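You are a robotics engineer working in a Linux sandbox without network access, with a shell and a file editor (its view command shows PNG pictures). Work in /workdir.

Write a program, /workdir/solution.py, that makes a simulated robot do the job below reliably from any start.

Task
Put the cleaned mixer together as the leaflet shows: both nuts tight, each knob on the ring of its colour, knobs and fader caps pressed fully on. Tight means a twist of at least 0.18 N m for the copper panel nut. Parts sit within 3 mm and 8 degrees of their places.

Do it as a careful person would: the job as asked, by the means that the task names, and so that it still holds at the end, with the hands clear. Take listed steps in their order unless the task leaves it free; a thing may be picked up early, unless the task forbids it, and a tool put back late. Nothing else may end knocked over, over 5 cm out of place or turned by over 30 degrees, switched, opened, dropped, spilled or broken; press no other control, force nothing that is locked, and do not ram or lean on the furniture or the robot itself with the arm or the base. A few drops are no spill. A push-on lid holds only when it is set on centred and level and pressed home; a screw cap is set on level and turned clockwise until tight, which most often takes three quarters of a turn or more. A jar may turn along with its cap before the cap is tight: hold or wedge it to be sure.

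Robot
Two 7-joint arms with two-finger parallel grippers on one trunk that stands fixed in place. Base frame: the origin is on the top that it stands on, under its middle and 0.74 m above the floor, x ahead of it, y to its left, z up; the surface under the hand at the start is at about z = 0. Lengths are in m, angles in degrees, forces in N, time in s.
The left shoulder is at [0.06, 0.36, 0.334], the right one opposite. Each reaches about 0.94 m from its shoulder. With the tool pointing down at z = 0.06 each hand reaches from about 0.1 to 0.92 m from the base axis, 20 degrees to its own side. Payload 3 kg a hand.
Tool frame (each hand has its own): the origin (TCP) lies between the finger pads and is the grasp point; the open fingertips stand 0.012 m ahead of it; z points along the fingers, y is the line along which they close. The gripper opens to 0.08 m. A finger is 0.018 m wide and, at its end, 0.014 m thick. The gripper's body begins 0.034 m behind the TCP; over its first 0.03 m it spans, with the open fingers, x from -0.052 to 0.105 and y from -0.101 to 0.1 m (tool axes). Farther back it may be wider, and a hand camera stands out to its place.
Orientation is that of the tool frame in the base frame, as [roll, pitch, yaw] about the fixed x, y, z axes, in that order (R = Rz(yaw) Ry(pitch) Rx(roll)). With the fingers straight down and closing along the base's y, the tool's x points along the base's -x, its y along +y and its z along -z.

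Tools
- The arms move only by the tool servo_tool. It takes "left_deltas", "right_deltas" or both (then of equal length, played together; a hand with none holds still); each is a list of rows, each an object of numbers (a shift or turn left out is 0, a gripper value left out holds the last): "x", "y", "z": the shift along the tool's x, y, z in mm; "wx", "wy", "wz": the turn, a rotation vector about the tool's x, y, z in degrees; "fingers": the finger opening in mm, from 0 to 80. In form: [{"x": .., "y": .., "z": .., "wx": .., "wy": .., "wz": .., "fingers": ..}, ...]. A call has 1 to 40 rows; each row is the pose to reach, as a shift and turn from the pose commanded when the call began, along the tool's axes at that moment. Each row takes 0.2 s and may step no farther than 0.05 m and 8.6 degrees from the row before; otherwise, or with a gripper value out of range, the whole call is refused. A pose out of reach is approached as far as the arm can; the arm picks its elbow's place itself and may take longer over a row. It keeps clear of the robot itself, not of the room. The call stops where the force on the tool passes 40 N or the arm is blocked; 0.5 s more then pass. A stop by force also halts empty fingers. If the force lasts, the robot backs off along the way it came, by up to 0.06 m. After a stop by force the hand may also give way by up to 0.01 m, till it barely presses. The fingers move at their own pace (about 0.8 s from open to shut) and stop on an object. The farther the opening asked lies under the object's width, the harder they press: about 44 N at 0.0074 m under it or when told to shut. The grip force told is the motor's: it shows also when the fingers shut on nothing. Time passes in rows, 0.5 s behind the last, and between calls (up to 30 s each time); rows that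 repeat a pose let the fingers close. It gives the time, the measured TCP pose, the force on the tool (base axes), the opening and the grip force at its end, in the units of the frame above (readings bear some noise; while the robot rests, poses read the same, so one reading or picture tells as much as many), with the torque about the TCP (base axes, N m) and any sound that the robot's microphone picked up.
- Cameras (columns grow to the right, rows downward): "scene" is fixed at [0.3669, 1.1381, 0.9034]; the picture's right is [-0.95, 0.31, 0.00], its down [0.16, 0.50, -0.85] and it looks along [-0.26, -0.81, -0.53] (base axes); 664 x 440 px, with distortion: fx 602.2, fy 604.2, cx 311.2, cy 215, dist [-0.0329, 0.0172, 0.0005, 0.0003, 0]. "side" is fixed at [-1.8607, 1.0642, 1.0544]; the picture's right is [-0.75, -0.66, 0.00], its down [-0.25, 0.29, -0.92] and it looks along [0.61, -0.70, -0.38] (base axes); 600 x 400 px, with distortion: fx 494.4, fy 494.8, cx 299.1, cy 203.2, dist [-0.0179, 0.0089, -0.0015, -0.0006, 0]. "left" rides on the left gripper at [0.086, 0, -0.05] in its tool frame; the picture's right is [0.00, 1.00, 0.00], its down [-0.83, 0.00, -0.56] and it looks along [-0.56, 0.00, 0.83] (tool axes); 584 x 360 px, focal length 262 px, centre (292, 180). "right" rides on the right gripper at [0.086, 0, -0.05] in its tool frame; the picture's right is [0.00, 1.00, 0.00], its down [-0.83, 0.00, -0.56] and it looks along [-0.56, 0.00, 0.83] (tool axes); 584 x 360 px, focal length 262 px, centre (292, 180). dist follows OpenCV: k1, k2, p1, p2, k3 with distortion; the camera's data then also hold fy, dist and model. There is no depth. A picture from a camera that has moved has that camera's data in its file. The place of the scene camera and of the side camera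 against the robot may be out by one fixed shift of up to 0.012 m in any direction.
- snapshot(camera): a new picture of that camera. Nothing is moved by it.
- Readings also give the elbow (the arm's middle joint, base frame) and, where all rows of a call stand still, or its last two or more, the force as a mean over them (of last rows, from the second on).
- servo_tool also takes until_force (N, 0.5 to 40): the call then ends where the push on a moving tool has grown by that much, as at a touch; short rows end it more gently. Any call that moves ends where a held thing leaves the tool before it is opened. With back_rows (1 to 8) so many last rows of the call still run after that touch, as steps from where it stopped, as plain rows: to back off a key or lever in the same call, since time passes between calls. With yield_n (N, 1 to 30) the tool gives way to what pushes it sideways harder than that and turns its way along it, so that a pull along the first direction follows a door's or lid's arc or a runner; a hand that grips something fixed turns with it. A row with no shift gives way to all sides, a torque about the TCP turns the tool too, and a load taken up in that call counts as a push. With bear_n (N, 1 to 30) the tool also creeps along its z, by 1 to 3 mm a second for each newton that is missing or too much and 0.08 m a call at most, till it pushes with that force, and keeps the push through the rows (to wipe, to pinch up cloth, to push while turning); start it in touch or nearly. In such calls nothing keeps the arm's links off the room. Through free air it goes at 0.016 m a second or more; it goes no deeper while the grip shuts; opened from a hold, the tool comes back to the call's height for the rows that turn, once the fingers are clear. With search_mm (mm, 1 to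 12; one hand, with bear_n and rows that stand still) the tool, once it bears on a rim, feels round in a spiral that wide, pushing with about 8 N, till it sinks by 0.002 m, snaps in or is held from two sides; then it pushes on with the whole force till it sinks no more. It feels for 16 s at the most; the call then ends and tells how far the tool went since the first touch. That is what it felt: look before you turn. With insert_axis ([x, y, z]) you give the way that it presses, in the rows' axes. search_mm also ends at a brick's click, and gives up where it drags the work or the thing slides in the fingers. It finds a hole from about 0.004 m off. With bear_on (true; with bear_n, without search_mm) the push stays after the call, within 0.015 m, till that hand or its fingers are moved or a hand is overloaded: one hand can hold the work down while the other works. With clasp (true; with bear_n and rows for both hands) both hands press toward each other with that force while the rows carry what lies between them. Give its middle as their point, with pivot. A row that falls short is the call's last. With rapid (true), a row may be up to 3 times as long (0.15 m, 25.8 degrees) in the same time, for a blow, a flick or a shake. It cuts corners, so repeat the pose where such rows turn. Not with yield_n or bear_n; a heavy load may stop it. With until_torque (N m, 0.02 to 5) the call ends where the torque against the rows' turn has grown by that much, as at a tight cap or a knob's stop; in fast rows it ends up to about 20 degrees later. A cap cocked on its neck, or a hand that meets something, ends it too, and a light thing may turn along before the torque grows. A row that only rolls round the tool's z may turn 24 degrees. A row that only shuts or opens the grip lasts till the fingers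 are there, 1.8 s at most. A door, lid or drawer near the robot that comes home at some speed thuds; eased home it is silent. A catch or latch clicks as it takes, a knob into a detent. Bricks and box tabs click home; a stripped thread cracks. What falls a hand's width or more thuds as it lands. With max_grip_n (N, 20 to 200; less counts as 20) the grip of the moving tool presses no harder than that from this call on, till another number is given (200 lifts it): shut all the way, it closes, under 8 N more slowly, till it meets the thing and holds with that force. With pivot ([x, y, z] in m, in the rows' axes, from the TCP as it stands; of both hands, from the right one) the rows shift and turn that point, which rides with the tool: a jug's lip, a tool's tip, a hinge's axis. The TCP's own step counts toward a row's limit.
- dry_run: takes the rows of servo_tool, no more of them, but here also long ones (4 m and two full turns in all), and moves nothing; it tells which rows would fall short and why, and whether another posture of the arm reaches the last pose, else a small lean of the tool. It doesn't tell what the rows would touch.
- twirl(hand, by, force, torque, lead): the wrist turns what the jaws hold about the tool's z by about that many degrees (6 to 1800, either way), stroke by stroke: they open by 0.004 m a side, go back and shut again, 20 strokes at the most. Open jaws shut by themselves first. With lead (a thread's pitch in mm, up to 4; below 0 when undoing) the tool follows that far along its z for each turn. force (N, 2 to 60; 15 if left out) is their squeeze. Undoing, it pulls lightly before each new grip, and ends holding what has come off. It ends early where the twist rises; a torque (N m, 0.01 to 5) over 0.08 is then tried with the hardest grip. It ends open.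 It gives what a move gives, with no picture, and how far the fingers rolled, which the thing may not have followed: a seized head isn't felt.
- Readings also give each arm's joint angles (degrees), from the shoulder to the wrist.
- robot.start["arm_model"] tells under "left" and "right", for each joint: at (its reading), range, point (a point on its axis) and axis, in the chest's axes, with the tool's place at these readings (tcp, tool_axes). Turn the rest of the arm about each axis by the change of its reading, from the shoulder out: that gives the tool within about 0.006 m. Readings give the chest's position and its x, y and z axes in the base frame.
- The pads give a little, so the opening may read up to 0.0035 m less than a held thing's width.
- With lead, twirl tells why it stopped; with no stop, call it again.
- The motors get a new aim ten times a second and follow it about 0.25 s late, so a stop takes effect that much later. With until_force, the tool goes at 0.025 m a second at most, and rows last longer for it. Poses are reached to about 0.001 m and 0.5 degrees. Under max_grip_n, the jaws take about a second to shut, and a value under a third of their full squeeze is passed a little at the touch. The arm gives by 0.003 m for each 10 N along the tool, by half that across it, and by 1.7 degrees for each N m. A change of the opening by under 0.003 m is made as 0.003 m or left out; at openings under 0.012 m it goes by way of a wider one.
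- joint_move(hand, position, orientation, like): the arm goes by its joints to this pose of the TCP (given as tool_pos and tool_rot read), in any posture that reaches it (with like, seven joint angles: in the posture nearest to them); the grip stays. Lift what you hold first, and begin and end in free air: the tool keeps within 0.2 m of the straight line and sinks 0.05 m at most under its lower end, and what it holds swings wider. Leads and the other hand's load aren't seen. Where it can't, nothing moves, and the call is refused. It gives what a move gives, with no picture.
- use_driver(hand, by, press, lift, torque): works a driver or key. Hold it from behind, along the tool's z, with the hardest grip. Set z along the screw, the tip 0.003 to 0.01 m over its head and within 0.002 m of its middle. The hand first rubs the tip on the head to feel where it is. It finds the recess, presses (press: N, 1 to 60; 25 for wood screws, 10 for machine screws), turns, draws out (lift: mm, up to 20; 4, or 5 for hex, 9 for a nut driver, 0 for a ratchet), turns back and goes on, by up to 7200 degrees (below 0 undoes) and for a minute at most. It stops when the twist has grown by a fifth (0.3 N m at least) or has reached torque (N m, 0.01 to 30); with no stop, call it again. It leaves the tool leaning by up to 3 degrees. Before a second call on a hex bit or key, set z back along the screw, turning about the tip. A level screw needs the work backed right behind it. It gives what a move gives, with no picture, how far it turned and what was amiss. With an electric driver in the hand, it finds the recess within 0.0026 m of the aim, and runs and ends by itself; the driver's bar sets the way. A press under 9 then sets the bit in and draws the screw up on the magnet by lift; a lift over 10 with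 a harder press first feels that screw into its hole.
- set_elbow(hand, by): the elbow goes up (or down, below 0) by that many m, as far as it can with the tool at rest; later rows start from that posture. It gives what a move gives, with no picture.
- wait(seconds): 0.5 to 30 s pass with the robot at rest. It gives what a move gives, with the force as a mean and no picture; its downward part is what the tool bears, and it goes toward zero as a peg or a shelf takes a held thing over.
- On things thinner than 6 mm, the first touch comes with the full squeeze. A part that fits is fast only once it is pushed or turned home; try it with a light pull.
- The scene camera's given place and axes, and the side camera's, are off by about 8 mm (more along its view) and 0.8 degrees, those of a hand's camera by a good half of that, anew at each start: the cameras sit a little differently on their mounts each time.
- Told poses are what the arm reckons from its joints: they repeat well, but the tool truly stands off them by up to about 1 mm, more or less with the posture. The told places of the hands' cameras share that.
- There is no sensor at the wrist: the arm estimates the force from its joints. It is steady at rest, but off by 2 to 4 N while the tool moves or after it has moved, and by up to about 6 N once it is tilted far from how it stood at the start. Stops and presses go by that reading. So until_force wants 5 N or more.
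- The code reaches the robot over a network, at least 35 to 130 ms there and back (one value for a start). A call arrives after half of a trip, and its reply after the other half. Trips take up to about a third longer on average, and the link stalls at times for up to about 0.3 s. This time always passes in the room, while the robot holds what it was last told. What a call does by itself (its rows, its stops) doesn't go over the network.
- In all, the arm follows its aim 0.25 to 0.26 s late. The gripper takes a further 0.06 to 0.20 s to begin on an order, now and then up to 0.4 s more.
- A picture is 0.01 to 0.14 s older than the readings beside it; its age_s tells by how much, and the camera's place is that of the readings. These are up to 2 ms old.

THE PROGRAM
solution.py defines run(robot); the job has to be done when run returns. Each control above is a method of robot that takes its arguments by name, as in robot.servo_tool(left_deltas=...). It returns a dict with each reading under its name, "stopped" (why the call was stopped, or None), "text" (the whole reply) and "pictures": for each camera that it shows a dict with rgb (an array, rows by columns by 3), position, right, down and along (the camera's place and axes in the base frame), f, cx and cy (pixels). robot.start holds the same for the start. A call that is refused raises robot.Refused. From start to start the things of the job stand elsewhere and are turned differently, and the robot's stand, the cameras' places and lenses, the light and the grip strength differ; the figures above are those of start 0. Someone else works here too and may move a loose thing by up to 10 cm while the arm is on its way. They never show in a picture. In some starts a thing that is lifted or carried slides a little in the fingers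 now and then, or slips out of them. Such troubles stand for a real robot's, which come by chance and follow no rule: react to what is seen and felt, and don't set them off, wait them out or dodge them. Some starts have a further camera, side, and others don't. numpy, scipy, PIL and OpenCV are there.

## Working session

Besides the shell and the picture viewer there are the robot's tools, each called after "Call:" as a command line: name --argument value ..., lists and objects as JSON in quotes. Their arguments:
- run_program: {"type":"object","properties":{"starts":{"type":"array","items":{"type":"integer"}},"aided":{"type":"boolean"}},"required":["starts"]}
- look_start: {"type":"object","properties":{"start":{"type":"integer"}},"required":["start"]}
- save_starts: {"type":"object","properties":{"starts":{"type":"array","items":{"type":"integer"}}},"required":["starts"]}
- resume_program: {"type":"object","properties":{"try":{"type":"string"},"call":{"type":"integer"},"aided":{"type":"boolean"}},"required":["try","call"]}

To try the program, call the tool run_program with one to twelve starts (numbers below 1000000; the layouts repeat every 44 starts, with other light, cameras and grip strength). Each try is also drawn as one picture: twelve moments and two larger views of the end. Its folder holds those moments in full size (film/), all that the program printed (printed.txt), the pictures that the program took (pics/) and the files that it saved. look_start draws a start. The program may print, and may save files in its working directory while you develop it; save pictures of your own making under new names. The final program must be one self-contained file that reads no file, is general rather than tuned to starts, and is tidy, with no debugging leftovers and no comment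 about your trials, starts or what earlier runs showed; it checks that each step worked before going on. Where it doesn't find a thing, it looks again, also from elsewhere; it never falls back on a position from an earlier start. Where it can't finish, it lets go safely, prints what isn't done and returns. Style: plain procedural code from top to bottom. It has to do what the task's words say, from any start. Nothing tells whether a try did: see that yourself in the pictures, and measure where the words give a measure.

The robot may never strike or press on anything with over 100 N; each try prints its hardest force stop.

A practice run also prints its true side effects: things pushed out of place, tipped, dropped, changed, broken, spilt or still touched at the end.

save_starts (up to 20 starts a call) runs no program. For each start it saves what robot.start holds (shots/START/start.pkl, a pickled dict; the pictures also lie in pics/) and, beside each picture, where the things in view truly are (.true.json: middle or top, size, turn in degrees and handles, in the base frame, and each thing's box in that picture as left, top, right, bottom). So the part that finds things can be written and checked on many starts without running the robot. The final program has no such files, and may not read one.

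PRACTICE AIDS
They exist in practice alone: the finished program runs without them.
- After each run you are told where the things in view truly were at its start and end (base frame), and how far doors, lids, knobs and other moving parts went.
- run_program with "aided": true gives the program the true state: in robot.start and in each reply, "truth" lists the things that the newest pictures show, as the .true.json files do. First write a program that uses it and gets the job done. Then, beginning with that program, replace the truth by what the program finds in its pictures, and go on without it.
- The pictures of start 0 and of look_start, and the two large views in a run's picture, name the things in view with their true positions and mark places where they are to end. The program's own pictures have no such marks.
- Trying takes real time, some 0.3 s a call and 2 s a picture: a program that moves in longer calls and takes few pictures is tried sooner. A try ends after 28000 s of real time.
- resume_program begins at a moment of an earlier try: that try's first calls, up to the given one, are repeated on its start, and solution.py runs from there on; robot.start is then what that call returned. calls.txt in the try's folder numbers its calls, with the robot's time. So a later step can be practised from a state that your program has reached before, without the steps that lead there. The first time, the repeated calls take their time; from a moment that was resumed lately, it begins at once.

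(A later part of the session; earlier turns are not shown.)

```bash
cd /workdir && ls -la . src dev runs && wc -l src/* dev/*.py && cat src/10_geo.py src/20_motion.py
```

```text
.:
total 72
drwxr-xr-x  8 agent agent  4096 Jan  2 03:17 .
drwxr-xr-x 22 root  root   4096 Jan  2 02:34 ..
drwxr-xr-x  2 agent agent  4096 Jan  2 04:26 dev
drwxr-xr-x  2 agent agent  4096 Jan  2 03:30 pics
drwxr-xr-x 22 agent agent  4096 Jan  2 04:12 runs
drwxr-xr-x 22 agent agent  4096 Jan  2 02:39 shots
-rw-r--r--  1 agent agent 33931 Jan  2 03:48 solution.py
drwxr-xr-x  2 agent agent  4096 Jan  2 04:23 src
drwxr-xr-x  3 agent agent  4096 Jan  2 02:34 start0
-rw-r--r--  1 agent agent   730 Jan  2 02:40 summ.py

dev:
total 148
drwxr-xr-x 2 agent agent 4096 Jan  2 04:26 .
drwxr-xr-x 8 agent agent 4096 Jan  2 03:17 ..
-rw-r--r-- 1 agent agent  879 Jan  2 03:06 a1.py
-rw-r--r-- 1 agent agent  347 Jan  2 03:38 a10.py
-rw-r--r-- 1 agent agent  820 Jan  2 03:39 a11.py
-rw-r--r-- 1 agent agent  941 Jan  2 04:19 a12.py
-rw-r--r-- 1 agent agent  612 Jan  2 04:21 a13.py
-rw-r--r-- 1 agent agent 1400 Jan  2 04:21 a14.py
-rw-r--r-- 1 agent agent 1813 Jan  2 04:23 a15.py
-rw-r--r-- 1 agent agent 1230 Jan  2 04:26 a16.py
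-rw-r--r-- 1 agent agent 2045 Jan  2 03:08 a2.py
-rw-r--r-- 1 agent agent  780 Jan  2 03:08 a3.py
-rw-r--r-- 1 agent agent 2449 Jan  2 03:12 a4.py
-rw-r--r-- 1 agent agent 1080 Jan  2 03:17 a5.py
-rw-r--r-- 1 agent agent 1117 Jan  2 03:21 a6.py
-rw-r--r-- 1 agent agent  751 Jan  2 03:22 a7.py
-rw-r--r-- 1 agent agent  641 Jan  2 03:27 a8.py
-rw-r--r-- 1 agent agent  787 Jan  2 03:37 a9.py
-rw-r--r-- 1 agent agent 1976 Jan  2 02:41 base.py
-rwxr-xr-x 1 agent agent  480 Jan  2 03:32 build.sh
-rw-r--r-- 1 agent agent  176 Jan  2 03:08 cal_left0.npy
-rw-r--r-- 1 agent agent  176 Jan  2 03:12 cal_right0.npy
-rw-r--r-- 1 agent agent 4065 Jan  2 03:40 dbg.py
-rw-r--r-- 1 agent agent 1241 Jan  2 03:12 geo.py
-rw-r--r-- 1 agent agent 2222 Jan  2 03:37 kin.py
-rw-r--r-- 1 agent agent 1646 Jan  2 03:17 lib.py
-rw-r--r-- 1 agent agent 9247 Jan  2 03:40 m1.py
-rw-r--r-- 1 agent agent 5770 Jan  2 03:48 m2.py
-rw-r--r-- 1 agent agent  794 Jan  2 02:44 mont.py
-rw-r--r-- 1 agent agent 1645 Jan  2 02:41 p1.py
-rw-r--r-- 1 agent agent 1757 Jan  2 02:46 p2.py
-rw-r--r-- 1 agent agent 2468 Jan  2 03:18 p3.py
-rw-r--r-- 1 agent agent  808 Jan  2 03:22 p4.py
-rw-r--r-- 1 agent agent 1628 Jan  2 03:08 tools.py

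runs:
total 88
drwxr-xr-x 22 agent agent 4096 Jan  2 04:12 .
drwxr-xr-x  8 agent agent 4096 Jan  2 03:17 ..
drwxr-xr-x  3 agent agent 4096 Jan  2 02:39 002_start1
drwxr-xr-x  4 agent agent 4096 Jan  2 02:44 003_start0
drwxr-xr-x  4 agent agent 4096 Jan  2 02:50 004_start0
drwxr-xr-x  4 agent agent 4096 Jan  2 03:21 005_start10
drwxr-xr-x  4 agent agent 4096 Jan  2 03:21 005_start15
drwxr-xr-x  4 agent agent 4096 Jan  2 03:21 005_start17
drwxr-xr-x  4 agent agent 4096 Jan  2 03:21 005_start2
drwxr-xr-x  4 agent agent 4096 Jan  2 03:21 005_start6
drwxr-xr-x  4 agent agent 4096 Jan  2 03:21 005_start8
drwxr-xr-x  4 agent agent 4096 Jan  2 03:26 006_start0
drwxr-xr-x  4 agent agent 4096 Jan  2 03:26 006_start1
drwxr-xr-x  4 agent agent 4096 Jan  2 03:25 006_start3
drwxr-xr-x  4 agent agent 4096 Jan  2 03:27 006_start4
drwxr-xr-x  4 agent agent 4096 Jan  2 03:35 007_start0
drwxr-xr-x  4 agent agent 4096 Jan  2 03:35 007_start3
drwxr-xr-x  4 agent agent 4096 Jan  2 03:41 008_start0
drwxr-xr-x  4 agent agent 4096 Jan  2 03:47 008_start16
drwxr-xr-x  4 agent agent 4096 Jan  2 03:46 008_start3
drwxr-xr-x  4 agent agent 4096 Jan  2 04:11 009_start3
drwxr-xr-x  4 agent agent 4096 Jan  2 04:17 010_start0

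src:
total 52
drwxr-xr-x 2 agent agent  4096 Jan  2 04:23 .
drwxr-xr-x 8 agent agent  4096 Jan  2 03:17 ..
-rw-r--r-- 1 agent agent  1703 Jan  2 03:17 10_geo.py
-rw-r--r-- 1 agent agent  3662 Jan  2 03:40 20_motion.py
-rw-r--r-- 1 agent agent  8935 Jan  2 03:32 30_vision.py
-rw-r--r-- 1 agent agent  5545 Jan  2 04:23 40_models.py
-rw-r--r-- 1 agent agent  2401 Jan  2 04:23 45_scene.py
-rw-r--r-- 1 agent agent 10565 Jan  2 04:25 50_parts.py
   82 src/10_geo.py
   95 src/20_motion.py
  187 src/30_vision.py
  112 src/40_models.py
   46 src/45_scene.py
  197 src/50_parts.py
   16 dev/a1.py
    9 dev/a10.py
   14 dev/a11.py
   18 dev/a12.py
   14 dev/a13.py
   26 dev/a14.py
   32 dev/a15.py
   18 dev/a16.py
   38 dev/a2.py
   16 dev/a3.py
   40 dev/a4.py
   20 dev/a5.py
   21 dev/a6.py
   12 dev/a7.py
   13 dev/a8.py
   20 dev/a9.py
   44 dev/base.py
   71 dev/dbg.py
   56 dev/geo.py
   36 dev/kin.py
   25 dev/lib.py
  173 dev/m1.py
  109 dev/m2.py
   18 dev/mont.py
   26 dev/p1.py
   28 dev/p2.py
   52 dev/p3.py
   18 dev/p4.py
   28 dev/tools.py
 1730 total
import cv2
import numpy as np
from scipy.optimize import least_squares
from scipy.spatial.transform import Rotation

MM = 0.001
HANDS = ('left', 'right')
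OTHER = {'left': 'right', 'right': 'left'}
SIDE = {'left': 1, 'right': -1}
UP = np.array([0.0, 0.0, 1.0])


# ------------------------------------------------------------------ poses

def pose(xyz=(0, 0, 0), rot=None):
    T = np.eye(4)
    T[:3, 3] = xyz
    if rot is not None:
        T[:3, :3] = rot
    return T


def turn(axes, degrees):
    return Rotation.from_euler(axes, degrees, degrees=True).as_matrix()


def spin(vector):
    return Rotation.from_rotvec(vector).as_matrix()


def nudge(six):
    return pose(six[:3], spin(six[3:6]))


def six_of(T):
    return np.r_[T[:3, 3], Rotation.from_matrix(T[:3, :3]).as_rotvec()]


def inv(T):
    return pose(-T[:3, :3].T @ T[:3, 3], T[:3, :3].T)


def apply(T, points):
    return np.asarray(points) @ T[:3, :3].T + T[:3, 3]


def raised(T, height):
    return pose((0, 0, height)) @ T


def norm(v):
    return np.linalg.norm(v, axis=-1)


def unit(v):
    return np.asarray(v) / np.maximum(norm(v), 1e-12)[..., None]


def wrap(degrees, period=360):
    return (degrees + period / 2) % period - period / 2


def yaw_of(T):
    return np.degrees(np.arctan2(T[1, 0], T[0, 0]))


def tilt_of(T):
    return np.degrees(np.arccos(np.clip(T[2, 2], -1, 1)))


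def gap(A, B):
    """Distance and angle (degrees) between two poses."""
    d = six_of(inv(A) @ B)
    return norm(d[:3]), np.degrees(norm(d[3:]))


def swing(a, b):
    """Rotation vector of the shortest turn from direction a to direction b."""
    axis = np.cross(a, b)
    return unit(axis) * np.arctan2(norm(axis), np.dot(a, b))


# ------------------------------------------------------------------ arms

DOWN = np.diag([-1.0, 1.0, -1.0])
WRIST_RANGE = (-209, 119)
NOW = {}        # newest readings


def tool(hand):
    return pose(NOW[hand + '_tool_pos'], turn('xyz', NOW[hand + '_tool_rot']))


def opening(hand):
    return NOW[hand + '_gripper_width']


def downward(xyz, yaw, pitch=0):
    """Tool pose with the fingers down; a positive pitch raises the camera's side."""
    return pose(xyz, turn('z', yaw) @ turn('y', pitch) @ DOWN)


def from_shoulder(hand, xyz):
    return np.array([xyz[0] - 0.06, xyz[1] - 0.36 * SIDE[hand]])


def bearing(hand, xyz):
    x, y = from_shoulder(hand, xyz)
    return np.degrees(np.arctan2(y, x))


def lean_and_roll(T):
    lean = swing(-UP, T[:3, 2])
    return lean, yaw_of(spin(-lean) @ T[:3, :3] @ DOWN)


def wrist_at(hand, T):
    """About where the last joint stands with the tool at T."""
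    return wrap(SIDE[hand] * (lean_and_roll(T)[1] - bearing(hand, T[:3, 3])) + 45) - 45


def path(hand, goals, step):
    """Poses from the tool through the goals, rolling the way that the wrist's range allows."""
    poses, start, wrist = [], tool(hand), NOW[hand + '_joint angles'][6]
    for goal in goals:
        (lean0, roll0), (lean1, roll1) = lean_and_roll(start), lean_and_roll(goal)
        roll = wrap(roll1 - roll0)
        wrist += SIDE[hand] * (roll - bearing(hand, goal[:3, 3]) + bearing(hand, start[:3, 3]))
        if abs(roll) > 15 and not WRIST_RANGE[0] < wrist < WRIST_RANGE[1]:
            back = -360 * np.sign(wrist)
            wrist, roll = wrist + back, roll + SIDE[hand] * back
        shift = goal[:3, 3] - start[:3, 3]
        angle = np.hypot(roll, np.degrees(norm(lean1 - lean0)))
        count = int(np.ceil(max(norm(shift) / step, angle / min(7.5, 400 * step), 1)))
        for s in np.arange(1, count + 1) / count:
            rot = spin(lean0 + s * (lean1 - lean0)) @ turn('z', roll0 + s * roll) @ DOWN
            poses.append(pose(start[:3, 3] + s * shift, rot))
        start = goal
    return poses


def rows_for(hand, poses, **extra):
    origin = inv(tool(hand))
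    sixes = [six_of(origin @ T) for T in poses]
    return [dict(zip(('x', 'y', 'z', 'wx', 'wy', 'wz'), np.r_[d[:3] / MM, np.degrees(d[3:])].tolist()), **extra)
            for d in sixes]


def servo(robot, rows, **options):
    reply = robot.servo_tool(**{hand + '_deltas': r for hand, r in rows.items()}, **options)
    NOW.update(reply)
    trace(rows, options, reply)
    return reply


def move(robot, goals, step=0.04, fingers=None, **options):
    """Takes each hand through its goals; returns why it stopped short, or None."""
    paths = {hand: path(hand, g if isinstance(g, list) else [g], step) for hand, g in goals.items()}
    length = max(len(p) for p in paths.values()) + 1
    paths = {hand: p + p[-1:] * (length - len(p)) for hand, p in paths.items()}
    extra = {} if fingers is None else {'fingers': float(fingers / MM)}
    chunk = int(np.ceil(length / np.ceil(length / (22 if step > 0.01 else 40))))
    for first in range(0, length, chunk):
        parts = {hand: p[first:first + chunk] for hand, p in paths.items()}
        reply = servo(robot, {hand: rows_for(hand, p, **extra) for hand, p in parts.items()}, **options)
        if reply['stopped']:
            return reply['stopped']
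        if 'out of reach' in reply['text'] and any(np.greater(gap(tool(hand), p[-1]), (2 * MM, 1.5)).any()
                                                   for hand, p in parts.items()):
            return 'out of reach'
    return None


def park_pose(hand):
    return downward((0.36, 0.62 * SIDE[hand], 0.28), 20 * SIDE[hand])
```

```bash
cd /workdir && cat src/30_vision.py src/40_models.py
```

```text
# ------------------------------------------------------------------ cameras

CAMERA = pose((0.086, 0, -0.05), np.array([[0, 1, 0], [-0.8264, 0, -0.5631], [-0.5631, 0, 0.8264]]).T)
MOUNT = {}      # per hand: where its camera really sits against its told pose
LIGHT = np.array([1, 1, 1]) / 3
GREEN = np.array([-1.0, 1, 0])
BLUE = np.array([-1.0, 0, 1])


def viewpoint(target, distance, yaw, pitch):
    """Tool pose from which the hand's camera looks at the target."""
    T = downward((0, 0, 0), yaw, pitch)
    return pose(np.asarray(target) - apply(T @ CAMERA, (0, 0, distance))) @ T


def develop(raw):
    """The picture smoothed, and once more on a scale of light on which blur shifts no edge."""
    raw = np.asarray(raw, np.float32)
    return {'rgb': cv2.GaussianBlur(raw, (0, 0), 0.6), 'light': cv2.GaussianBlur((raw / 140) ** 1.5 * 140, (0, 0), 0.6)}


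def look(robot, hand):
    pic = robot.snapshot(camera=hand)['pictures'][hand]
    axes = Rotation.from_matrix(np.array([pic['right'], pic['down'], pic['along']]).T).as_matrix()
    view = {'hand': hand, 'told': pose(pic['position'], axes), 'f': pic['f'], 'tool': tool(hand),
            'centre': np.array([pic['cx'], pic['cy']]) - 0.5, 'opening': opening(hand), **develop(pic['rgb'])}
    record(view, pic)
    return view


def eye(view):
    return view['told'] @ MOUNT[view['hand']]


def project(view, points, camera=None):
    q = apply(inv(eye(view) if camera is None else camera), points)
    return q[..., :2] / np.maximum(q[..., 2:], 1e-3) * view['f'] + view['centre']


def on_level(view, pixels, z):
    """Where the rays through the pixels meet the level z."""
    E, uv = eye(view), (np.asarray(pixels) - view['centre']) / view['f']
    rays = np.concatenate([uv, np.ones(uv.shape[:-1] + (1,))], -1) @ E[:3, :3].T
    return E[:3, 3] + rays * (z - E[2, 3]) / np.minimum(rays[..., 2:], -0.05)


def sample(image, pixels):
    uv = np.asarray(pixels, np.float32)
    grid = uv if uv.ndim == 3 else uv.reshape(1, -1, 2)
    out = cv2.remap(image, grid[..., 0], grid[..., 1], cv2.INTER_LINEAR, borderMode=cv2.BORDER_REPLICATE)
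    return out.reshape(uv.shape[:-1] + image.shape[2:])


def in_frame(view, pixels, margin=3):
    return ((pixels > margin) & (pixels < np.array(view['rgb'].shape[1::-1]) - 1 - margin)).all(-1)


def box(x, y, z):
    """A box from its three ranges in mm."""
    return np.array([x, y, z], float).T * MM


def screened(origin, points, boxes):
    """Which of the points cannot be seen from the origin for the boxes."""
    hidden = np.zeros(len(points), bool)
    rays = points - origin
    rays = np.where(np.abs(rays) < 1e-9, 1e-9, rays)
    for low, high in boxes:
        a, b = (low - origin) / rays, (high - origin) / rays
        enter, leave = np.minimum(a, b).max(1), np.maximum(a, b).min(1)
        hidden |= (enter < leave) & (leave > 0) & (enter < 1 - 0.5 * MM / norm(rays))
    return hidden


def finger_boxes(width, margin=0.0):
    w = width / MM / 2
    return [box((-x - margin, x + margin), sorted((s * (w + y0 - margin), s * (w + y1 + margin))), (z0, z1 + margin))
            for s in (-1, 1) for x, y0, y1, z0, z1 in ((9, 0, 14, -10, 12), (10.5, 3, 21, -22, -10), (11, 3, 27, -40, -22))]


def visible(view, points):
    T = inv(view['tool'])
    behind = screened(apply(T, eye(view)[:3, 3]), apply(T, points), finger_boxes(view['opening'], 1.5))
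    return in_frame(view, project(view, points)) & ~behind


# ------------------------------------------------------------------ fitting outlines to pictures
# An outline has one row per edge point: place (3), outward normal (3), the colour weights that are
# higher inside than outside (3), and how far a wall hangs below it (negative: skip it if the wall shows).

def rectangle(x, y, z, colour, wall=0.0, step=5):
    rows = []
    for k, normal in enumerate((-1, 1)):
        for t in np.linspace(y[0] + 2, y[1] - 2, max(2, int((y[1] - y[0]) / step))):
            rows.append([x[k], t, z, normal, 0, 0])
        for t in np.linspace(x[0] + 2, x[1] - 2, max(2, int((x[1] - x[0]) / step))):
            rows.append([t, y[k], z, 0, normal, 0])
    return np.array([np.r_[np.multiply(r[:3], MM), r[3:], colour, wall * MM] for r in rows])


def circle(x, y, z, radius, colour, count):
    angles = np.arange(count) * 2 * np.pi / count
    return np.array([np.r_[np.array([x + radius * c, y + radius * s, z]) * MM, c, s, 0, colour, 0]
                     for c, s in zip(np.cos(angles), np.sin(angles))])


def strongest_edge(profiles, offsets, reach):
    """Per profile, the offset (pixels) and height of its steepest fall."""
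    fall = profiles[:, :-4] - profiles[:, 4:]
    offsets = offsets[2:-2]
    k = np.argmax((fall * (1 - 0.4 * (offsets / reach) ** 2))[:, 1:-1], 1) + 1
    a, b, c = (fall[np.arange(len(k)), k + i] for i in (-1, 0, 1))
    return offsets[k] + 0.5 * np.clip(0.5 * (a - c) / np.minimum(a - 2 * b + c, -1e-6), -1, 1), b


def find_edges(view, model, T, reach):
    """Looks across the model's edges; gives their points, the pixels found, the normals there, and which were found."""
    edges, origin = model['edges'], apply(inv(T), eye(view)[:3, 3])
    points, normals = edges[:, :3].copy(), edges[:, 3:6]
    wall = np.where(((origin - points) * normals).sum(1) > 0, edges[:, 9], 0)
    points[:, 2] -= wall
    keep = (wall >= 0) & ~screened(origin, points + normals * 0.6 * MM, model['boxes']) & visible(view, apply(T, points))
    points, normals, colours = points[keep], normals[keep], edges[keep, 6:9]
    if not keep.any():
        return points, np.zeros((0, 2)), np.zeros((0, 2)), np.zeros(0, bool)
    at = project(view, apply(T, points))
    along = unit(project(view, apply(T, points + np.cross(normals, UP) * 0.1 * MM)) - at)
    across = along[:, ::-1] * (1, -1)
    across *= np.sign(((project(view, apply(T, points + normals * 0.1 * MM)) - at) * across).sum(1))[:, None]
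    offsets = np.arange(-reach - 1.5, reach + 1.6, 0.5)
    profiles = (sample(view['light'], at[:, None] + across[:, None] * offsets[:, None]) * colours[:, None]).sum(2)
    offset, height = strongest_edge(profiles, offsets, reach)
    return points, at + across * offset[:, None], across, height > 5


def misses(view, hits, T, camera=None):
    points, pixels, across, _ = hits
    return ((project(view, apply(T, points), camera) - pixels) * across).sum(1)


def fit(views, model, T, slack, reaches=(8, 5, 3, 2), finder=find_edges):
    """Moves pose T, held back by the slack (mm and degrees, own axes), until the model's edges lie on
    those in the views. Gives the pose and the share of the visible edge points that agree."""
    prior, stiffness = inv(T), 0.5 / np.r_[np.multiply(slack[:3], MM), np.radians(slack[3:])]
    for reach in reaches:
        hits = [finder(view, model, T, reach) for view in views]
        found = np.concatenate([h[3] for h in hits])
        if found.sum() < 8:
            return T, 0.0
        for _ in range(3):
            r, *moved = [np.concatenate([misses(view, h, T @ nudge(d)) for view, h in zip(views, hits)])
                         for d in np.vstack([np.zeros(6), np.eye(6) * 1e-6])]
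            J = (np.array(moved) - r).T / 1e-6
            weight = found / (1 + (r / max(0.4, reach / 3 - 0.3)) ** 2)
            H = J.T @ (J * weight[:, None]) + np.diag(stiffness ** 2)
            T = T @ nudge(-np.linalg.solve(H, J.T @ (weight * r) + stiffness ** 2 * six_of(prior @ T)))
    return T, np.mean(found & (np.abs(r) < 1.0))


def match(view, model, z, count=1):
    """Rough poses, with their scores, where the model's picture from above fits the level z."""
    cell = 2.5 * MM
    middle = on_level(view, view['centre'], z)
    xs, ys = (middle[i] + np.arange(-150, 151) * cell for i in (0, 1))
    ground = np.stack(np.broadcast_arrays(xs[None], ys[:, None], z), -1)
    pixels = project(view, ground)
    image = model['channels'](sample(cv2.GaussianBlur(view['rgb'], (0, 0), 1), pixels)).astype(np.float32)
    image[~in_frame(view, pixels)] = 0
    half = int(model['radius'] / cell)
    grid = np.stack(np.meshgrid(*[np.arange(-half, half + 1) * cell / MM] * 2), -1)
    best, best_yaw = np.full((301 - 2 * half,) * 2, -1.0), np.zeros((301 - 2 * half,) * 2)
    for yaw in range(-180, 180, 4):
        local = grid @ turn('z', yaw)[:2, :2]
        pattern = model['pattern'](local[..., 0], local[..., 1]).astype(np.float32)
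        score = cv2.matchTemplate(image, pattern, cv2.TM_CCORR) / np.maximum(pattern, 0).sum()
        best_yaw[score > best] = yaw
        best = np.maximum(best, score)
    results = []
    for _ in range(count):
        row, col = np.unravel_index(np.argmax(best), best.shape)
        T = pose((xs[col + half], ys[row + half], z), turn('z', best_yaw[row, col]))
        results.append((T, best[row, col]))
        local = apply(inv(T), ground[half:-half, half:-half])
        best[(np.abs(local[..., :2]) < model['size']).all(-1)] = -1
    return results


# ------------------------------------------------------------------ the large parts
# Their frames: x towards the mixer's rear, z up. Dimensions in mm.

CHANNELS = (-55, 0, 55)
BLUE_X, WHITE_X, LEVER_X, PIN_X = 38, 3, -40, 65
STUDS = ((66, -91), (66, 91))
BOARD_Z = 12 * MM
RAIL_Z, RIM_Z = 18 * MM, 40 * MM            # above the case's foot
PCB, PLATE = 1.6 * MM, 2 * MM               # thicknesses


def ramp(value, low, high):
    return np.clip((value - low) / (high - low), 0, 1)


def tint(rgb, weights):
    return rgb @ weights / (rgb.sum(-1) + 30)


def panel_channels(rgb):
    grey = rgb.mean(-1).astype(np.float32)
    return np.dstack([ramp(tint(rgb, BLUE), 0.15, 0.3), ramp(grey / (cv2.blur(grey, (9, 9)) + 5), 0.85, 0.6)])


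def panel_pattern(x, y):
    y = np.abs(np.abs(y) - np.where(np.abs(y) > 27, 55, 0))
    r = np.hypot(x - BLUE_X, y)
    return np.dstack([1.0 * ((r > 5) & (r < 12)) - 0.5 * ((r > 15) & (r < 20)),
                      1.0 * ((np.abs(x - LEVER_X) < 20) & (y < 2.5) | (np.hypot(x - WHITE_X, y) < 4))])


def case_channels(rgb):
    grey = rgb.mean(-1).astype(np.float32)
    return np.dstack([ramp(grey / (cv2.blur(grey, (21, 21)) + 5), 1.1, 1.6) * ramp(tint(rgb, BLUE), -0.1, -0.05),
                      ramp(tint(rgb, BLUE), -0.08, -0.03) * ramp(grey, 130, 90) * ramp(tint(rgb, BLUE), 0.25, 0.15)])


def case_pattern(x, y):
    x, y = np.abs(x), np.abs(y)
    return np.dstack([1.0 * ((np.abs(x - PIN_X) < 6) & (y < 78)) - 0.3 * ((x < 50) & (y < 90)),
                      0.1 * ((x < 50) & (y < 90))])


def card_channels(rgb):
    blue, green = tint(rgb, np.array([0, -1, 1])), tint(rgb, GREEN)
    return np.dstack([ramp(green, -0.025, 0.005) * ramp(blue, 0.09, 0.05) * ramp(np.maximum(green, -blue), 0, 0.02),
                      ramp(blue, 0.0, 0.04) * ramp(green, 0.03, 0.08)])


def card_pattern(x, y):
    inside, near = (np.abs(x) < 71) & (np.abs(y) < 19), (np.abs(x) < 84) & (np.abs(y) < 31)
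    fader = (np.abs(x + 37) < 26) & (np.abs(y) < 10)
    pots = (np.abs(np.abs(x - 20) - 17.5) < 10) & (np.abs(y) < 10)
    return np.dstack([1.0 * (inside & ~fader & ~pots) - 0.6 * (near & ~inside),
                      1.0 * pots - 0.5 * fader - 0.6 * (near & ~inside)])


PANEL = {    # origin: the middle of its upper face
    'edges': np.vstack([circle(BLUE_X, y, 0, 12.5, BLUE, 24) for y in CHANNELS] +
                       [circle(WHITE_X, y, 0, 4.8, -LIGHT, 10) for y in CHANNELS] +
                       [rectangle((-60.7, -19.3), (y - 2.75, y + 2.75), 0, -LIGHT, step=6) for y in CHANNELS] +
                       [circle(x, y, 0, 3.5, -LIGHT, 8) for x, y in STUDS]),
    'boxes': [box((-46, 26), (y - 6, y + 6), (19, 30)) for y in (-92.5, 92.5)] +
             [box((x - 5, x + 5), (y - 5, y + 5), (0, 20)) for x in (-40, 20) for y in (-92.5, 92.5)],
    'channels': panel_channels, 'pattern': panel_pattern, 'radius': 0.095, 'size': (0.085, 0.105)}

CASE = {     # origin: midway between the upper faces of its rails
    'edges': np.vstack([rectangle((x - 7, x + 7), (-80, 80), 0, LIGHT, wall=-1) for x in (-PIN_X, PIN_X)]),
    'boxes': [box((-85, -82), (-105, 105), (-18, 22)), box((82, 85), (-105, 105), (-18, 22)),
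              box((-85, 85), (-105, -102), (-18, 22)), box((-85, 85), (102, 105), (-18, 22)),
              box((56, 85), (-105, -83), (-18, 22)), box((56, 85), (83, 105), (-18, 22))] +
             [box((x - 4, x + 4), (y - 4, y + 4), (0, 9)) for x in (-PIN_X, PIN_X) for y in CHANNELS],
    'channels': case_channels, 'pattern': case_pattern, 'radius': 0.11, 'size': (0.085, 0.105)}

CARD = {     # origin: the middle of the circuit board's upper face
    'edges': np.vstack([rectangle((-72, 72), (-20, 20), 0, GREEN, wall=1.6, step=3)] +
                       [rectangle((x - 8, x + 8), (-7.5, 7.5), 12, np.array([0, -1.0, 1]), wall=-1) for x in (WHITE_X, BLUE_X)]),
    'boxes': [box((-60, -15), (-6, 6), (0, 12)), box((-45, -35), (-2, 2), (0, 37)),
              box((16, 23), (-17, -10), (0, 10)), box((48, 56), (10, 17), (0, 10))] +
             [box((x - 8, x + 8), (-7.5, 7.5), (0, 12)) for x in (WHITE_X, BLUE_X)] +
             [box((x - 4, x + 4), (-4, 4), (0, 37)) for x in (WHITE_X, BLUE_X)],
    'channels': card_channels, 'pattern': card_pattern, 'radius': 0.085, 'size': (0.09, 0.025)}

LYING = (20, 20, 0.5, 0.1, 0.1, 10)         # slack of a thing that lies flat at a known height
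FREE = (20, 20, 10, 5, 5, 10)


def calibrate(views, panel):
    """Finds how the camera sits on its hand from several views of the panel; gives the panel's pose."""
    hand, seen = views[0]['hand'], []
    for view in views:
        rough, score = match(view, PANEL, panel[2, 3])[0]
        T, share = fit([view], PANEL, rough, FREE, (6, 4, 3, 2, 2))
        if score > 0.4 and share > 0.6:
            seen.append((view, find_edges(view, PANEL, T, 2)))
    if len(seen) < 4:
        return None

    def errors(p):
        mount, T = nudge(p[:6]), panel @ nudge(p[6:])
        return np.concatenate([misses(view, hits, T, view['told'] @ mount)[hits[3]] for view, hits in seen] +
                              [p[:3] / 0.01, p[3:6] / 0.004, p[9:11] / 0.002])

    start = least_squares(errors, np.zeros(12), x_scale=0.01).x
    best = least_squares(errors, start, loss='soft_l1', f_scale=0.3, x_scale=0.01)
    note('calibration', hand, len(seen), best.x[:3] / MM, np.degrees(best.x[3:6]), np.median(np.abs(best.fun)))
    if np.median(np.abs(best.fun)) > 0.5:
        return None
    MOUNT[hand] = nudge(best.x[:6])
    return panel @ nudge(best.x[6:])
```

```bash
cd /workdir && cat src/45_scene.py src/50_parts.py
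```

```text
# ------------------------------------------------------------------ what stands where

SCENE = {'case': None, 'panel': None, 'leaflet': None, 'cards': [], 'loose': [], 'fitted': []}
MAP_CORNER, MAP_SIZE = np.array([-0.2, -0.9]), (1000, 1800)      # a height map with 1 mm cells
BOARD = box((-205, 105), (-400, 400), (-30, -18))                # in the case's frame
CASE_BODY = [box((-85, 85), (-105, 105), (-18, -15))] + [box((x - 7, x + 7), (-80, 80), (-18, 0)) for x in (-PIN_X, PIN_X)] + \
            [box((x - 3, x + 3), (y - 3, y + 3), (22, 32)) for x, y in STUDS] + CASE['boxes']
CARD_BODY = [box((x, x + 24), (-20, 20), (-1.6, 0)) for x in range(-72, 72, 24)] + CARD['boxes']
PANEL_BODY = [box((-85, 85), (y, y + 30), (-2, 0)) for y in range(-105, 105, 30)] + PANEL['boxes']


def corners(low_high):
    return np.array([(x, y, z) for x in low_high[:, 0] for y in low_high[:, 1] for z in low_high[:, 2]])


def solids(without=None):
    """The corner points of everything that the hand has to keep clear of."""
    found = [apply(SCENE['case'], corners(b)) for b in [BOARD] + CASE_BODY]
    for thing in SCENE['cards'] + SCENE['loose'] + SCENE['fitted'] + [SCENE['panel']]:
        if thing is not without and thing is not None:
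            found += [apply(thing['pose'], points) for points in BODY[thing['kind']]]
    if SCENE['leaflet'] is not None:
        found += [apply(SCENE['leaflet'], corners(box((x, 190), (-215, 215), (0, min(2 * x + 8, 270))))) for x in range(0, 136, 4)]
    return found


def relief(margin=0.0, without=None):
    """Height map of the scene, with everything grown sideways by the margin."""
    heights = np.zeros(MAP_SIZE, np.float32)
    for points in sorted(solids(without), key=lambda p: p[:, 2].max()):
        cells = np.round((points[:, :2] - MAP_CORNER)[:, ::-1] / MM).astype(np.int32)
        cv2.fillConvexPoly(heights, cv2.convexHull(cells), float(points[:, 2].max()))
    size = 2 * round(margin / MM) + 1
    return cv2.dilate(heights, cv2.getStructuringElement(cv2.MORPH_ELLIPSE, (size, size)))


def ground(heights, points):
    cells = np.clip(np.round((points[..., :2] - MAP_CORNER) / MM).astype(int), 0, np.array(MAP_SIZE) - 1)
    return heights[cells[..., 0], cells[..., 1]]


def headroom(heights, points):
    """How far the points are above the height map, at the least."""
    return (points[..., 2] - ground(heights, points)).min(-1)


# ------------------------------------------------------------------ the small parts
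# A skin has one row per surface point: place (3), normal (3), area, and whether it belongs to the part's mark.
# The origin is the middle of the part and z points to its top.

def lathe(profile, step=1.2):
    """Skin of a round part from its outline: (radius, height, mark) from the top's middle to the bottom's."""
    rows = []
    for (r0, z0, mark), (r1, z1, _) in zip(profile, profile[1:]):
        length = np.hypot(r1 - r0, z1 - z0)
        bands = max(1, round(length / step))
        for s in (np.arange(bands) + 0.5) / bands:
            r, z = r0 + s * (r1 - r0), z0 + s * (z1 - z0)
            count = max(4, round(2 * np.pi * r / step))
            for a in (np.arange(count) + s * bands / 2) * 2 * np.pi / count:
                out, up = (z0 - z1) / length, (r1 - r0) / length
                rows.append([r * np.cos(a), r * np.sin(a), z, out * np.cos(a), out * np.sin(a), up,
                             2 * np.pi * r / count * length / bands, mark])
    return np.array(rows) * [MM, MM, MM, 1, 1, 1, 1, 1]


def brick(size, stripe, step=1.15):
    """Skin of a box with a stripe across its top."""
    rows = []
    for k in range(3):
        u, v = (np.linspace(-n / 2, n / 2, 2 * round(n / step) + 1)[1::2] for n in (size[(k + 1) % 3], size[(k + 2) % 3]))
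        for side in (-1, 1):
            for a in u:
                for b in v:
                    point = np.roll([side * size[k] / 2, a, b], k)
                    rows.append(np.r_[point * MM, side * np.eye(3)[k], (u[1] - u[0]) * (v[1] - v[0]),
                                      k == 2 and side > 0 and abs(point[0]) < stripe / 2])
    return np.array(rows)


KNOB_SKIN = lathe([(0, 9, 1), (5, 9, 0), (7.8, 9, 0), (8.4, -9, 0), (0, -9, 0)])
SKIN = {'nut': lathe([(0, 7, 1), (2.8, 7, 0), (11.8, 7, 0), (11.8, -3, 0), (6, -7, 0), (2.8, -7, 1), (0, -7, 0)], 1.4),
        'blue': KNOB_SKIN, 'white': KNOB_SKIN, 'cap': brick((22, 14, 15), 3)}
SIZE = {kind: np.array(size) * MM for kind, size in
        {'nut': (24, 24, 14), 'blue': (17, 17, 18), 'white': (17, 17, 18), 'cap': (22, 14, 15)}.items()}
BODY = {'card': [corners(b) for b in CARD_BODY], 'panel': [corners(b) for b in PANEL_BODY],
        **{kind: [skin[::3, :3]] for kind, skin in SKIN.items()}}
CHANCE = np.random.default_rng(0)


def hues(rgb):
    """Per kind of part, how much each pixel has its colour, with the least that counts."""
    light = np.log(rgb + 6)
    red, yellow = light[..., 0] - light[..., 1], light[..., 1] - light[..., 2]
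    return {'nut': (np.minimum(red - 0.3 * yellow, 0.8 * yellow + 0.05), 0.2),
            'cap': (red - yellow, 0.25),
            'blue': (np.minimum(-yellow, 0.8 * (red - yellow) + 0.3), 0.15),
            'white': (-np.abs(red + yellow - 0.03) - 0.5 * np.abs(red - yellow), -0.25)}


def pixel_rays(view, pixels, depth):
    uv = (pixels - view['centre']) / view['f']
    return apply(eye(view), np.concatenate([uv, np.ones(uv.shape[:-1] + (1,))], -1) * depth)


def evidence(view, kind, centre):
    """For the picture's patch round a part: how much each pixel speaks for its body and for its mark (-1 to 1)."""
    depth = apply(inv(eye(view)), centre)[2]
    scale = view['f'] / max(depth, 0.05) * MM
    half = int(32 * scale)
    corner = np.round(project(view, centre)) - half
    pixels = corner + np.stack(np.meshgrid(*[np.arange(2 * half + 1)] * 2), -1)
    seen = visible(view, pixel_rays(view, pixels.reshape(-1, 2), depth)).reshape(pixels.shape[:2])
    radius = norm(pixels - corner - half) / scale
    if seen[radius < 12].mean() < 0.35 or not seen[radius > 20].any():
        return None
    rgb = sample(view['rgb'], pixels)
    hue, least = hues(rgb)[kind]
    inside, outside = np.percentile(hue[seen & (radius < 12)], 80), np.percentile(hue[seen & (radius > 20)], 65)
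    middle = np.clip(0.5 * (inside + outside), least - 0.15, least + 0.2)
    own = ramp(hue, *(middle + np.array([-1, 1]) * np.clip(0.25 * (inside - outside), 0.025, 0.1)))
    shine = rgb.min(-1) if kind in ('blue', 'cap') else rgb.mean(-1)
    core = seen & (radius < 12) & (own > 0.5)
    level = np.percentile(shine[core], 70 if kind == 'white' else 50) if core.any() else 100
    if kind in ('blue', 'cap'):
        near = cv2.blur(own, (int(7 * scale) | 1,) * 2)
        mark = ramp(shine / (level + 8), 1.25, 1.9) * ramp(cv2.dilate(near, np.ones((int(7 * scale) | 1,) * 2)), 0.2, 0.4)
        mark *= ramp(rgb[..., 2] / rgb[..., 1], 0.8, 0.9)
    else:
        mark = ramp(shine / level, 0.75, 0.5) * (ramp(hue, -0.6, -0.35) if kind == 'white' else 1)
    body = 2 * own - 1 if kind == 'nut' else 2 * own * (1 - mark) - 1
    mark = 2 * mark - 1
    return {'corner': corner, 'body': np.float32(body * seen), 'mark': np.float32(mark * seen), 'depth': depth,
            'seen': np.float32(seen), 'view': view}


def cover(patch, skin, places, turns):
    """For many poses at once: the evidence under the part's image, and the most that it could be."""
    view = patch['view']
    camera = inv(eye(view))
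    R, t = np.float32(camera[:3, :3] @ turns).transpose(0, 2, 1), np.float32(apply(camera, places))[:, None]
    skin = np.float32(skin)
    points, normals = skin[:, :3] @ R + t, skin[:, 3:6] @ R
    depth = points[..., 2]
    area = np.maximum(-(points * normals).sum(-1), 0) * skin[:, 6] * (patch['depth'] ** 2 / depth ** 3)
    pixels = points[..., :2] / depth[..., None] * view['f'] + np.float32(view['centre'] - patch['corner'])
    body, mark, seen = np.moveaxis(sample(np.dstack([patch[k] for k in ('body', 'mark', 'seen')]), pixels), -1, 0)
    total = skin[:, 6].sum() / 4
    return (area * np.where(skin[:, 7] > 0, 1.5 * mark, body)).sum(1) / total, (area * seen).sum(1) / total


def lean(kind, turns):
    """How far (degrees) the part leans from the nearest way in which it can lie flat."""
    up = np.abs(turns[..., 2, :])
    flat = up.max(-1) if kind == 'cap' else np.maximum(up[..., 2], norm(up[..., :2]))
    return np.degrees(np.arccos(np.clip(flat, 0, 1)))


def improve(score, T, spread, rounds, count):
    """Random search round the pose, with a spread (mm and degrees, base axes) that narrows from round to round."""
    place, rot = T[:3, 3], T[:3, :3]
    for k in range(rounds):
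        steps = CHANCE.normal(size=(count, 6)) * np.r_[np.multiply(spread[:3], MM), np.radians(spread[3:])] * 0.78 ** k
        steps[0] = 0
        step = steps[np.argsort(-score(place + steps[:, :3], spin(steps[:, 3:]) @ rot))[:max(2, count // 12)]].mean(0)
        place, rot = place + step[:3], spin(step[3:]) @ rot
    return score(place[None], rot[None])[0], pose(place, rot)


def ways_to_lie(kind):
    if kind == 'cap':
        return [turn('z', yaw) @ turn(axis, angle) for axis, angle, span in (('x', 0, 180), ('x', 180, 180), ('x', 90, 360), ('y', 90, 360))
                for yaw in range(0, span, 45)]
    return [np.eye(3), turn('x', 180)] + [turn('z', yaw) @ turn('x', 90) for yaw in range(0, 360, 45)]


def agreement(view, part):
    """How well the view bears the part out (up to 1), or None if it doesn't show its place."""
    patch = evidence(view, part['kind'], part['pose'][:3, 3])
    if patch is None:
        return None
    found, most = cover(patch, SKIN[part['kind']], part['pose'][None, :3, 3], part['pose'][None, :3, :3])
    return found[0] / most[0] if most[0] > 0.3 else None


def fit_part(part, views, heights):
    """Finds how a loose part lies, from the views that show it."""
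    kind, skin, centre = part['kind'], SKIN[part['kind']], part['pose'][:3, 3]
    patches = sorted(filter(None, (evidence(view, kind, centre) for view in views)), key=lambda p: p['depth'])[:3]
    if not patches:
        return
    weights = np.array([p['depth'] ** -2 for p in patches])

    def gaps(places, turns):
        return headroom(heights, skin[::5, :3] @ turns.transpose(0, 2, 1) + places[:, None])

    def score(places, turns, every=1):
        seen = sum(w * cover(p, skin[::every], places, turns)[0] for w, p in zip(weights, patches)) / weights.sum()
        return seen - 0.012 * np.minimum(np.abs(gaps(places, turns)) / MM, 4) - 0.004 * np.minimum(lean(kind, turns), 12)

    floor = ground(heights, centre)
    starts = [pose((*centre[:2], floor - (skin[:, :3] @ rot[2]).min()), rot) for rot in ways_to_lie(kind)] + [part['pose']]
    rough = [improve(lambda p, r: score(p, r, 3), T, (3, 3, 1, 3, 3, 16), 5, 30) for T in starts]
    rough.sort(key=lambda r: -r[0])
    fine = [improve(score, T, spread, 12, 48) for _, T in rough[:3] for spread in ((1, 1, 1, 2, 2, 8), (2, 2, 3, 16, 16, 12))]
    T = max(fine, key=lambda r: r[0])[1]
    alike = [T @ pose(rot=turn('x', angle)) for angle in range(0, 360, 90 if kind == 'cap' else 180)]
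    T = max((improve(score, T, (0.7, 0.7, 0.7, 4, 4, 4), 8, 48) for T in alike), key=lambda r: r[0])[1]
    if lean(kind, T[:3, :3]) < 7:
        T = laid_flat(kind, T)
        sink = gaps(T[None, :3, 3], T[None, :3, :3])[0]
        if abs(sink) < 4 * MM:
            T = improve(score, raised(T, -sink), (0.8, 0.8, 0, 0, 0, 3), 8, 36)[1]
    part['pose'] = T


def laid_flat(kind, T):
    up = T[2, :3]
    if kind == 'cap' or abs(up[2]) > 0.7:
        axis = np.eye(3)[np.argmax(np.abs(up))] * np.sign(up[np.argmax(np.abs(up))])
    else:
        axis = unit(up * (1, 1, 0))
    return pose(T[:3, 3], spin(swing(T[:3, :3] @ axis, UP)) @ T[:3, :3])


def spots(view, kind, z):
    """Places on the level z where a patch of the kind's colour and size stands out, with how well it does."""
    cell = 1.5 * MM
    middle = on_level(view, view['centre'], z)
    places = np.stack(np.broadcast_arrays(*[middle[i] + np.expand_dims(np.arange(-230, 231) * cell, i) for i in (0, 1)], z), -1)
    pixels = project(view, places)
    hue, least = hues(sample(view['rgb'], pixels))[kind]
    seen = visible(view, places[::3, ::3].reshape(-1, 3)).reshape(154, 154)
    seen = cv2.erode(cv2.resize(np.float32(seen), hue.shape), np.ones((9, 9))) > 0.99
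    around = cv2.blur(np.float32(hue), (41, 41))
    own = np.float32(ramp(hue, least - 0.03, least + 0.03) * ramp(hue - around, 0.02, 0.08))
    radius = norm(np.stack(np.meshgrid(*[np.arange(-17, 18)] * 2), -1)) * cell
    core, ring = radius < 0.45 * SIZE[kind][:2].mean(), (radius > 0.019) & (radius < 0.025)
    score = cv2.filter2D(own, -1, np.float32(core / core.sum() - 1.5 * ring / ring.sum())) * seen
    peaks = (score == cv2.dilate(score, np.ones((17, 17)))) & (score > 0.35)
    return sorted(zip(score[peaks], places[peaks]), key=lambda s: -s[0])
```

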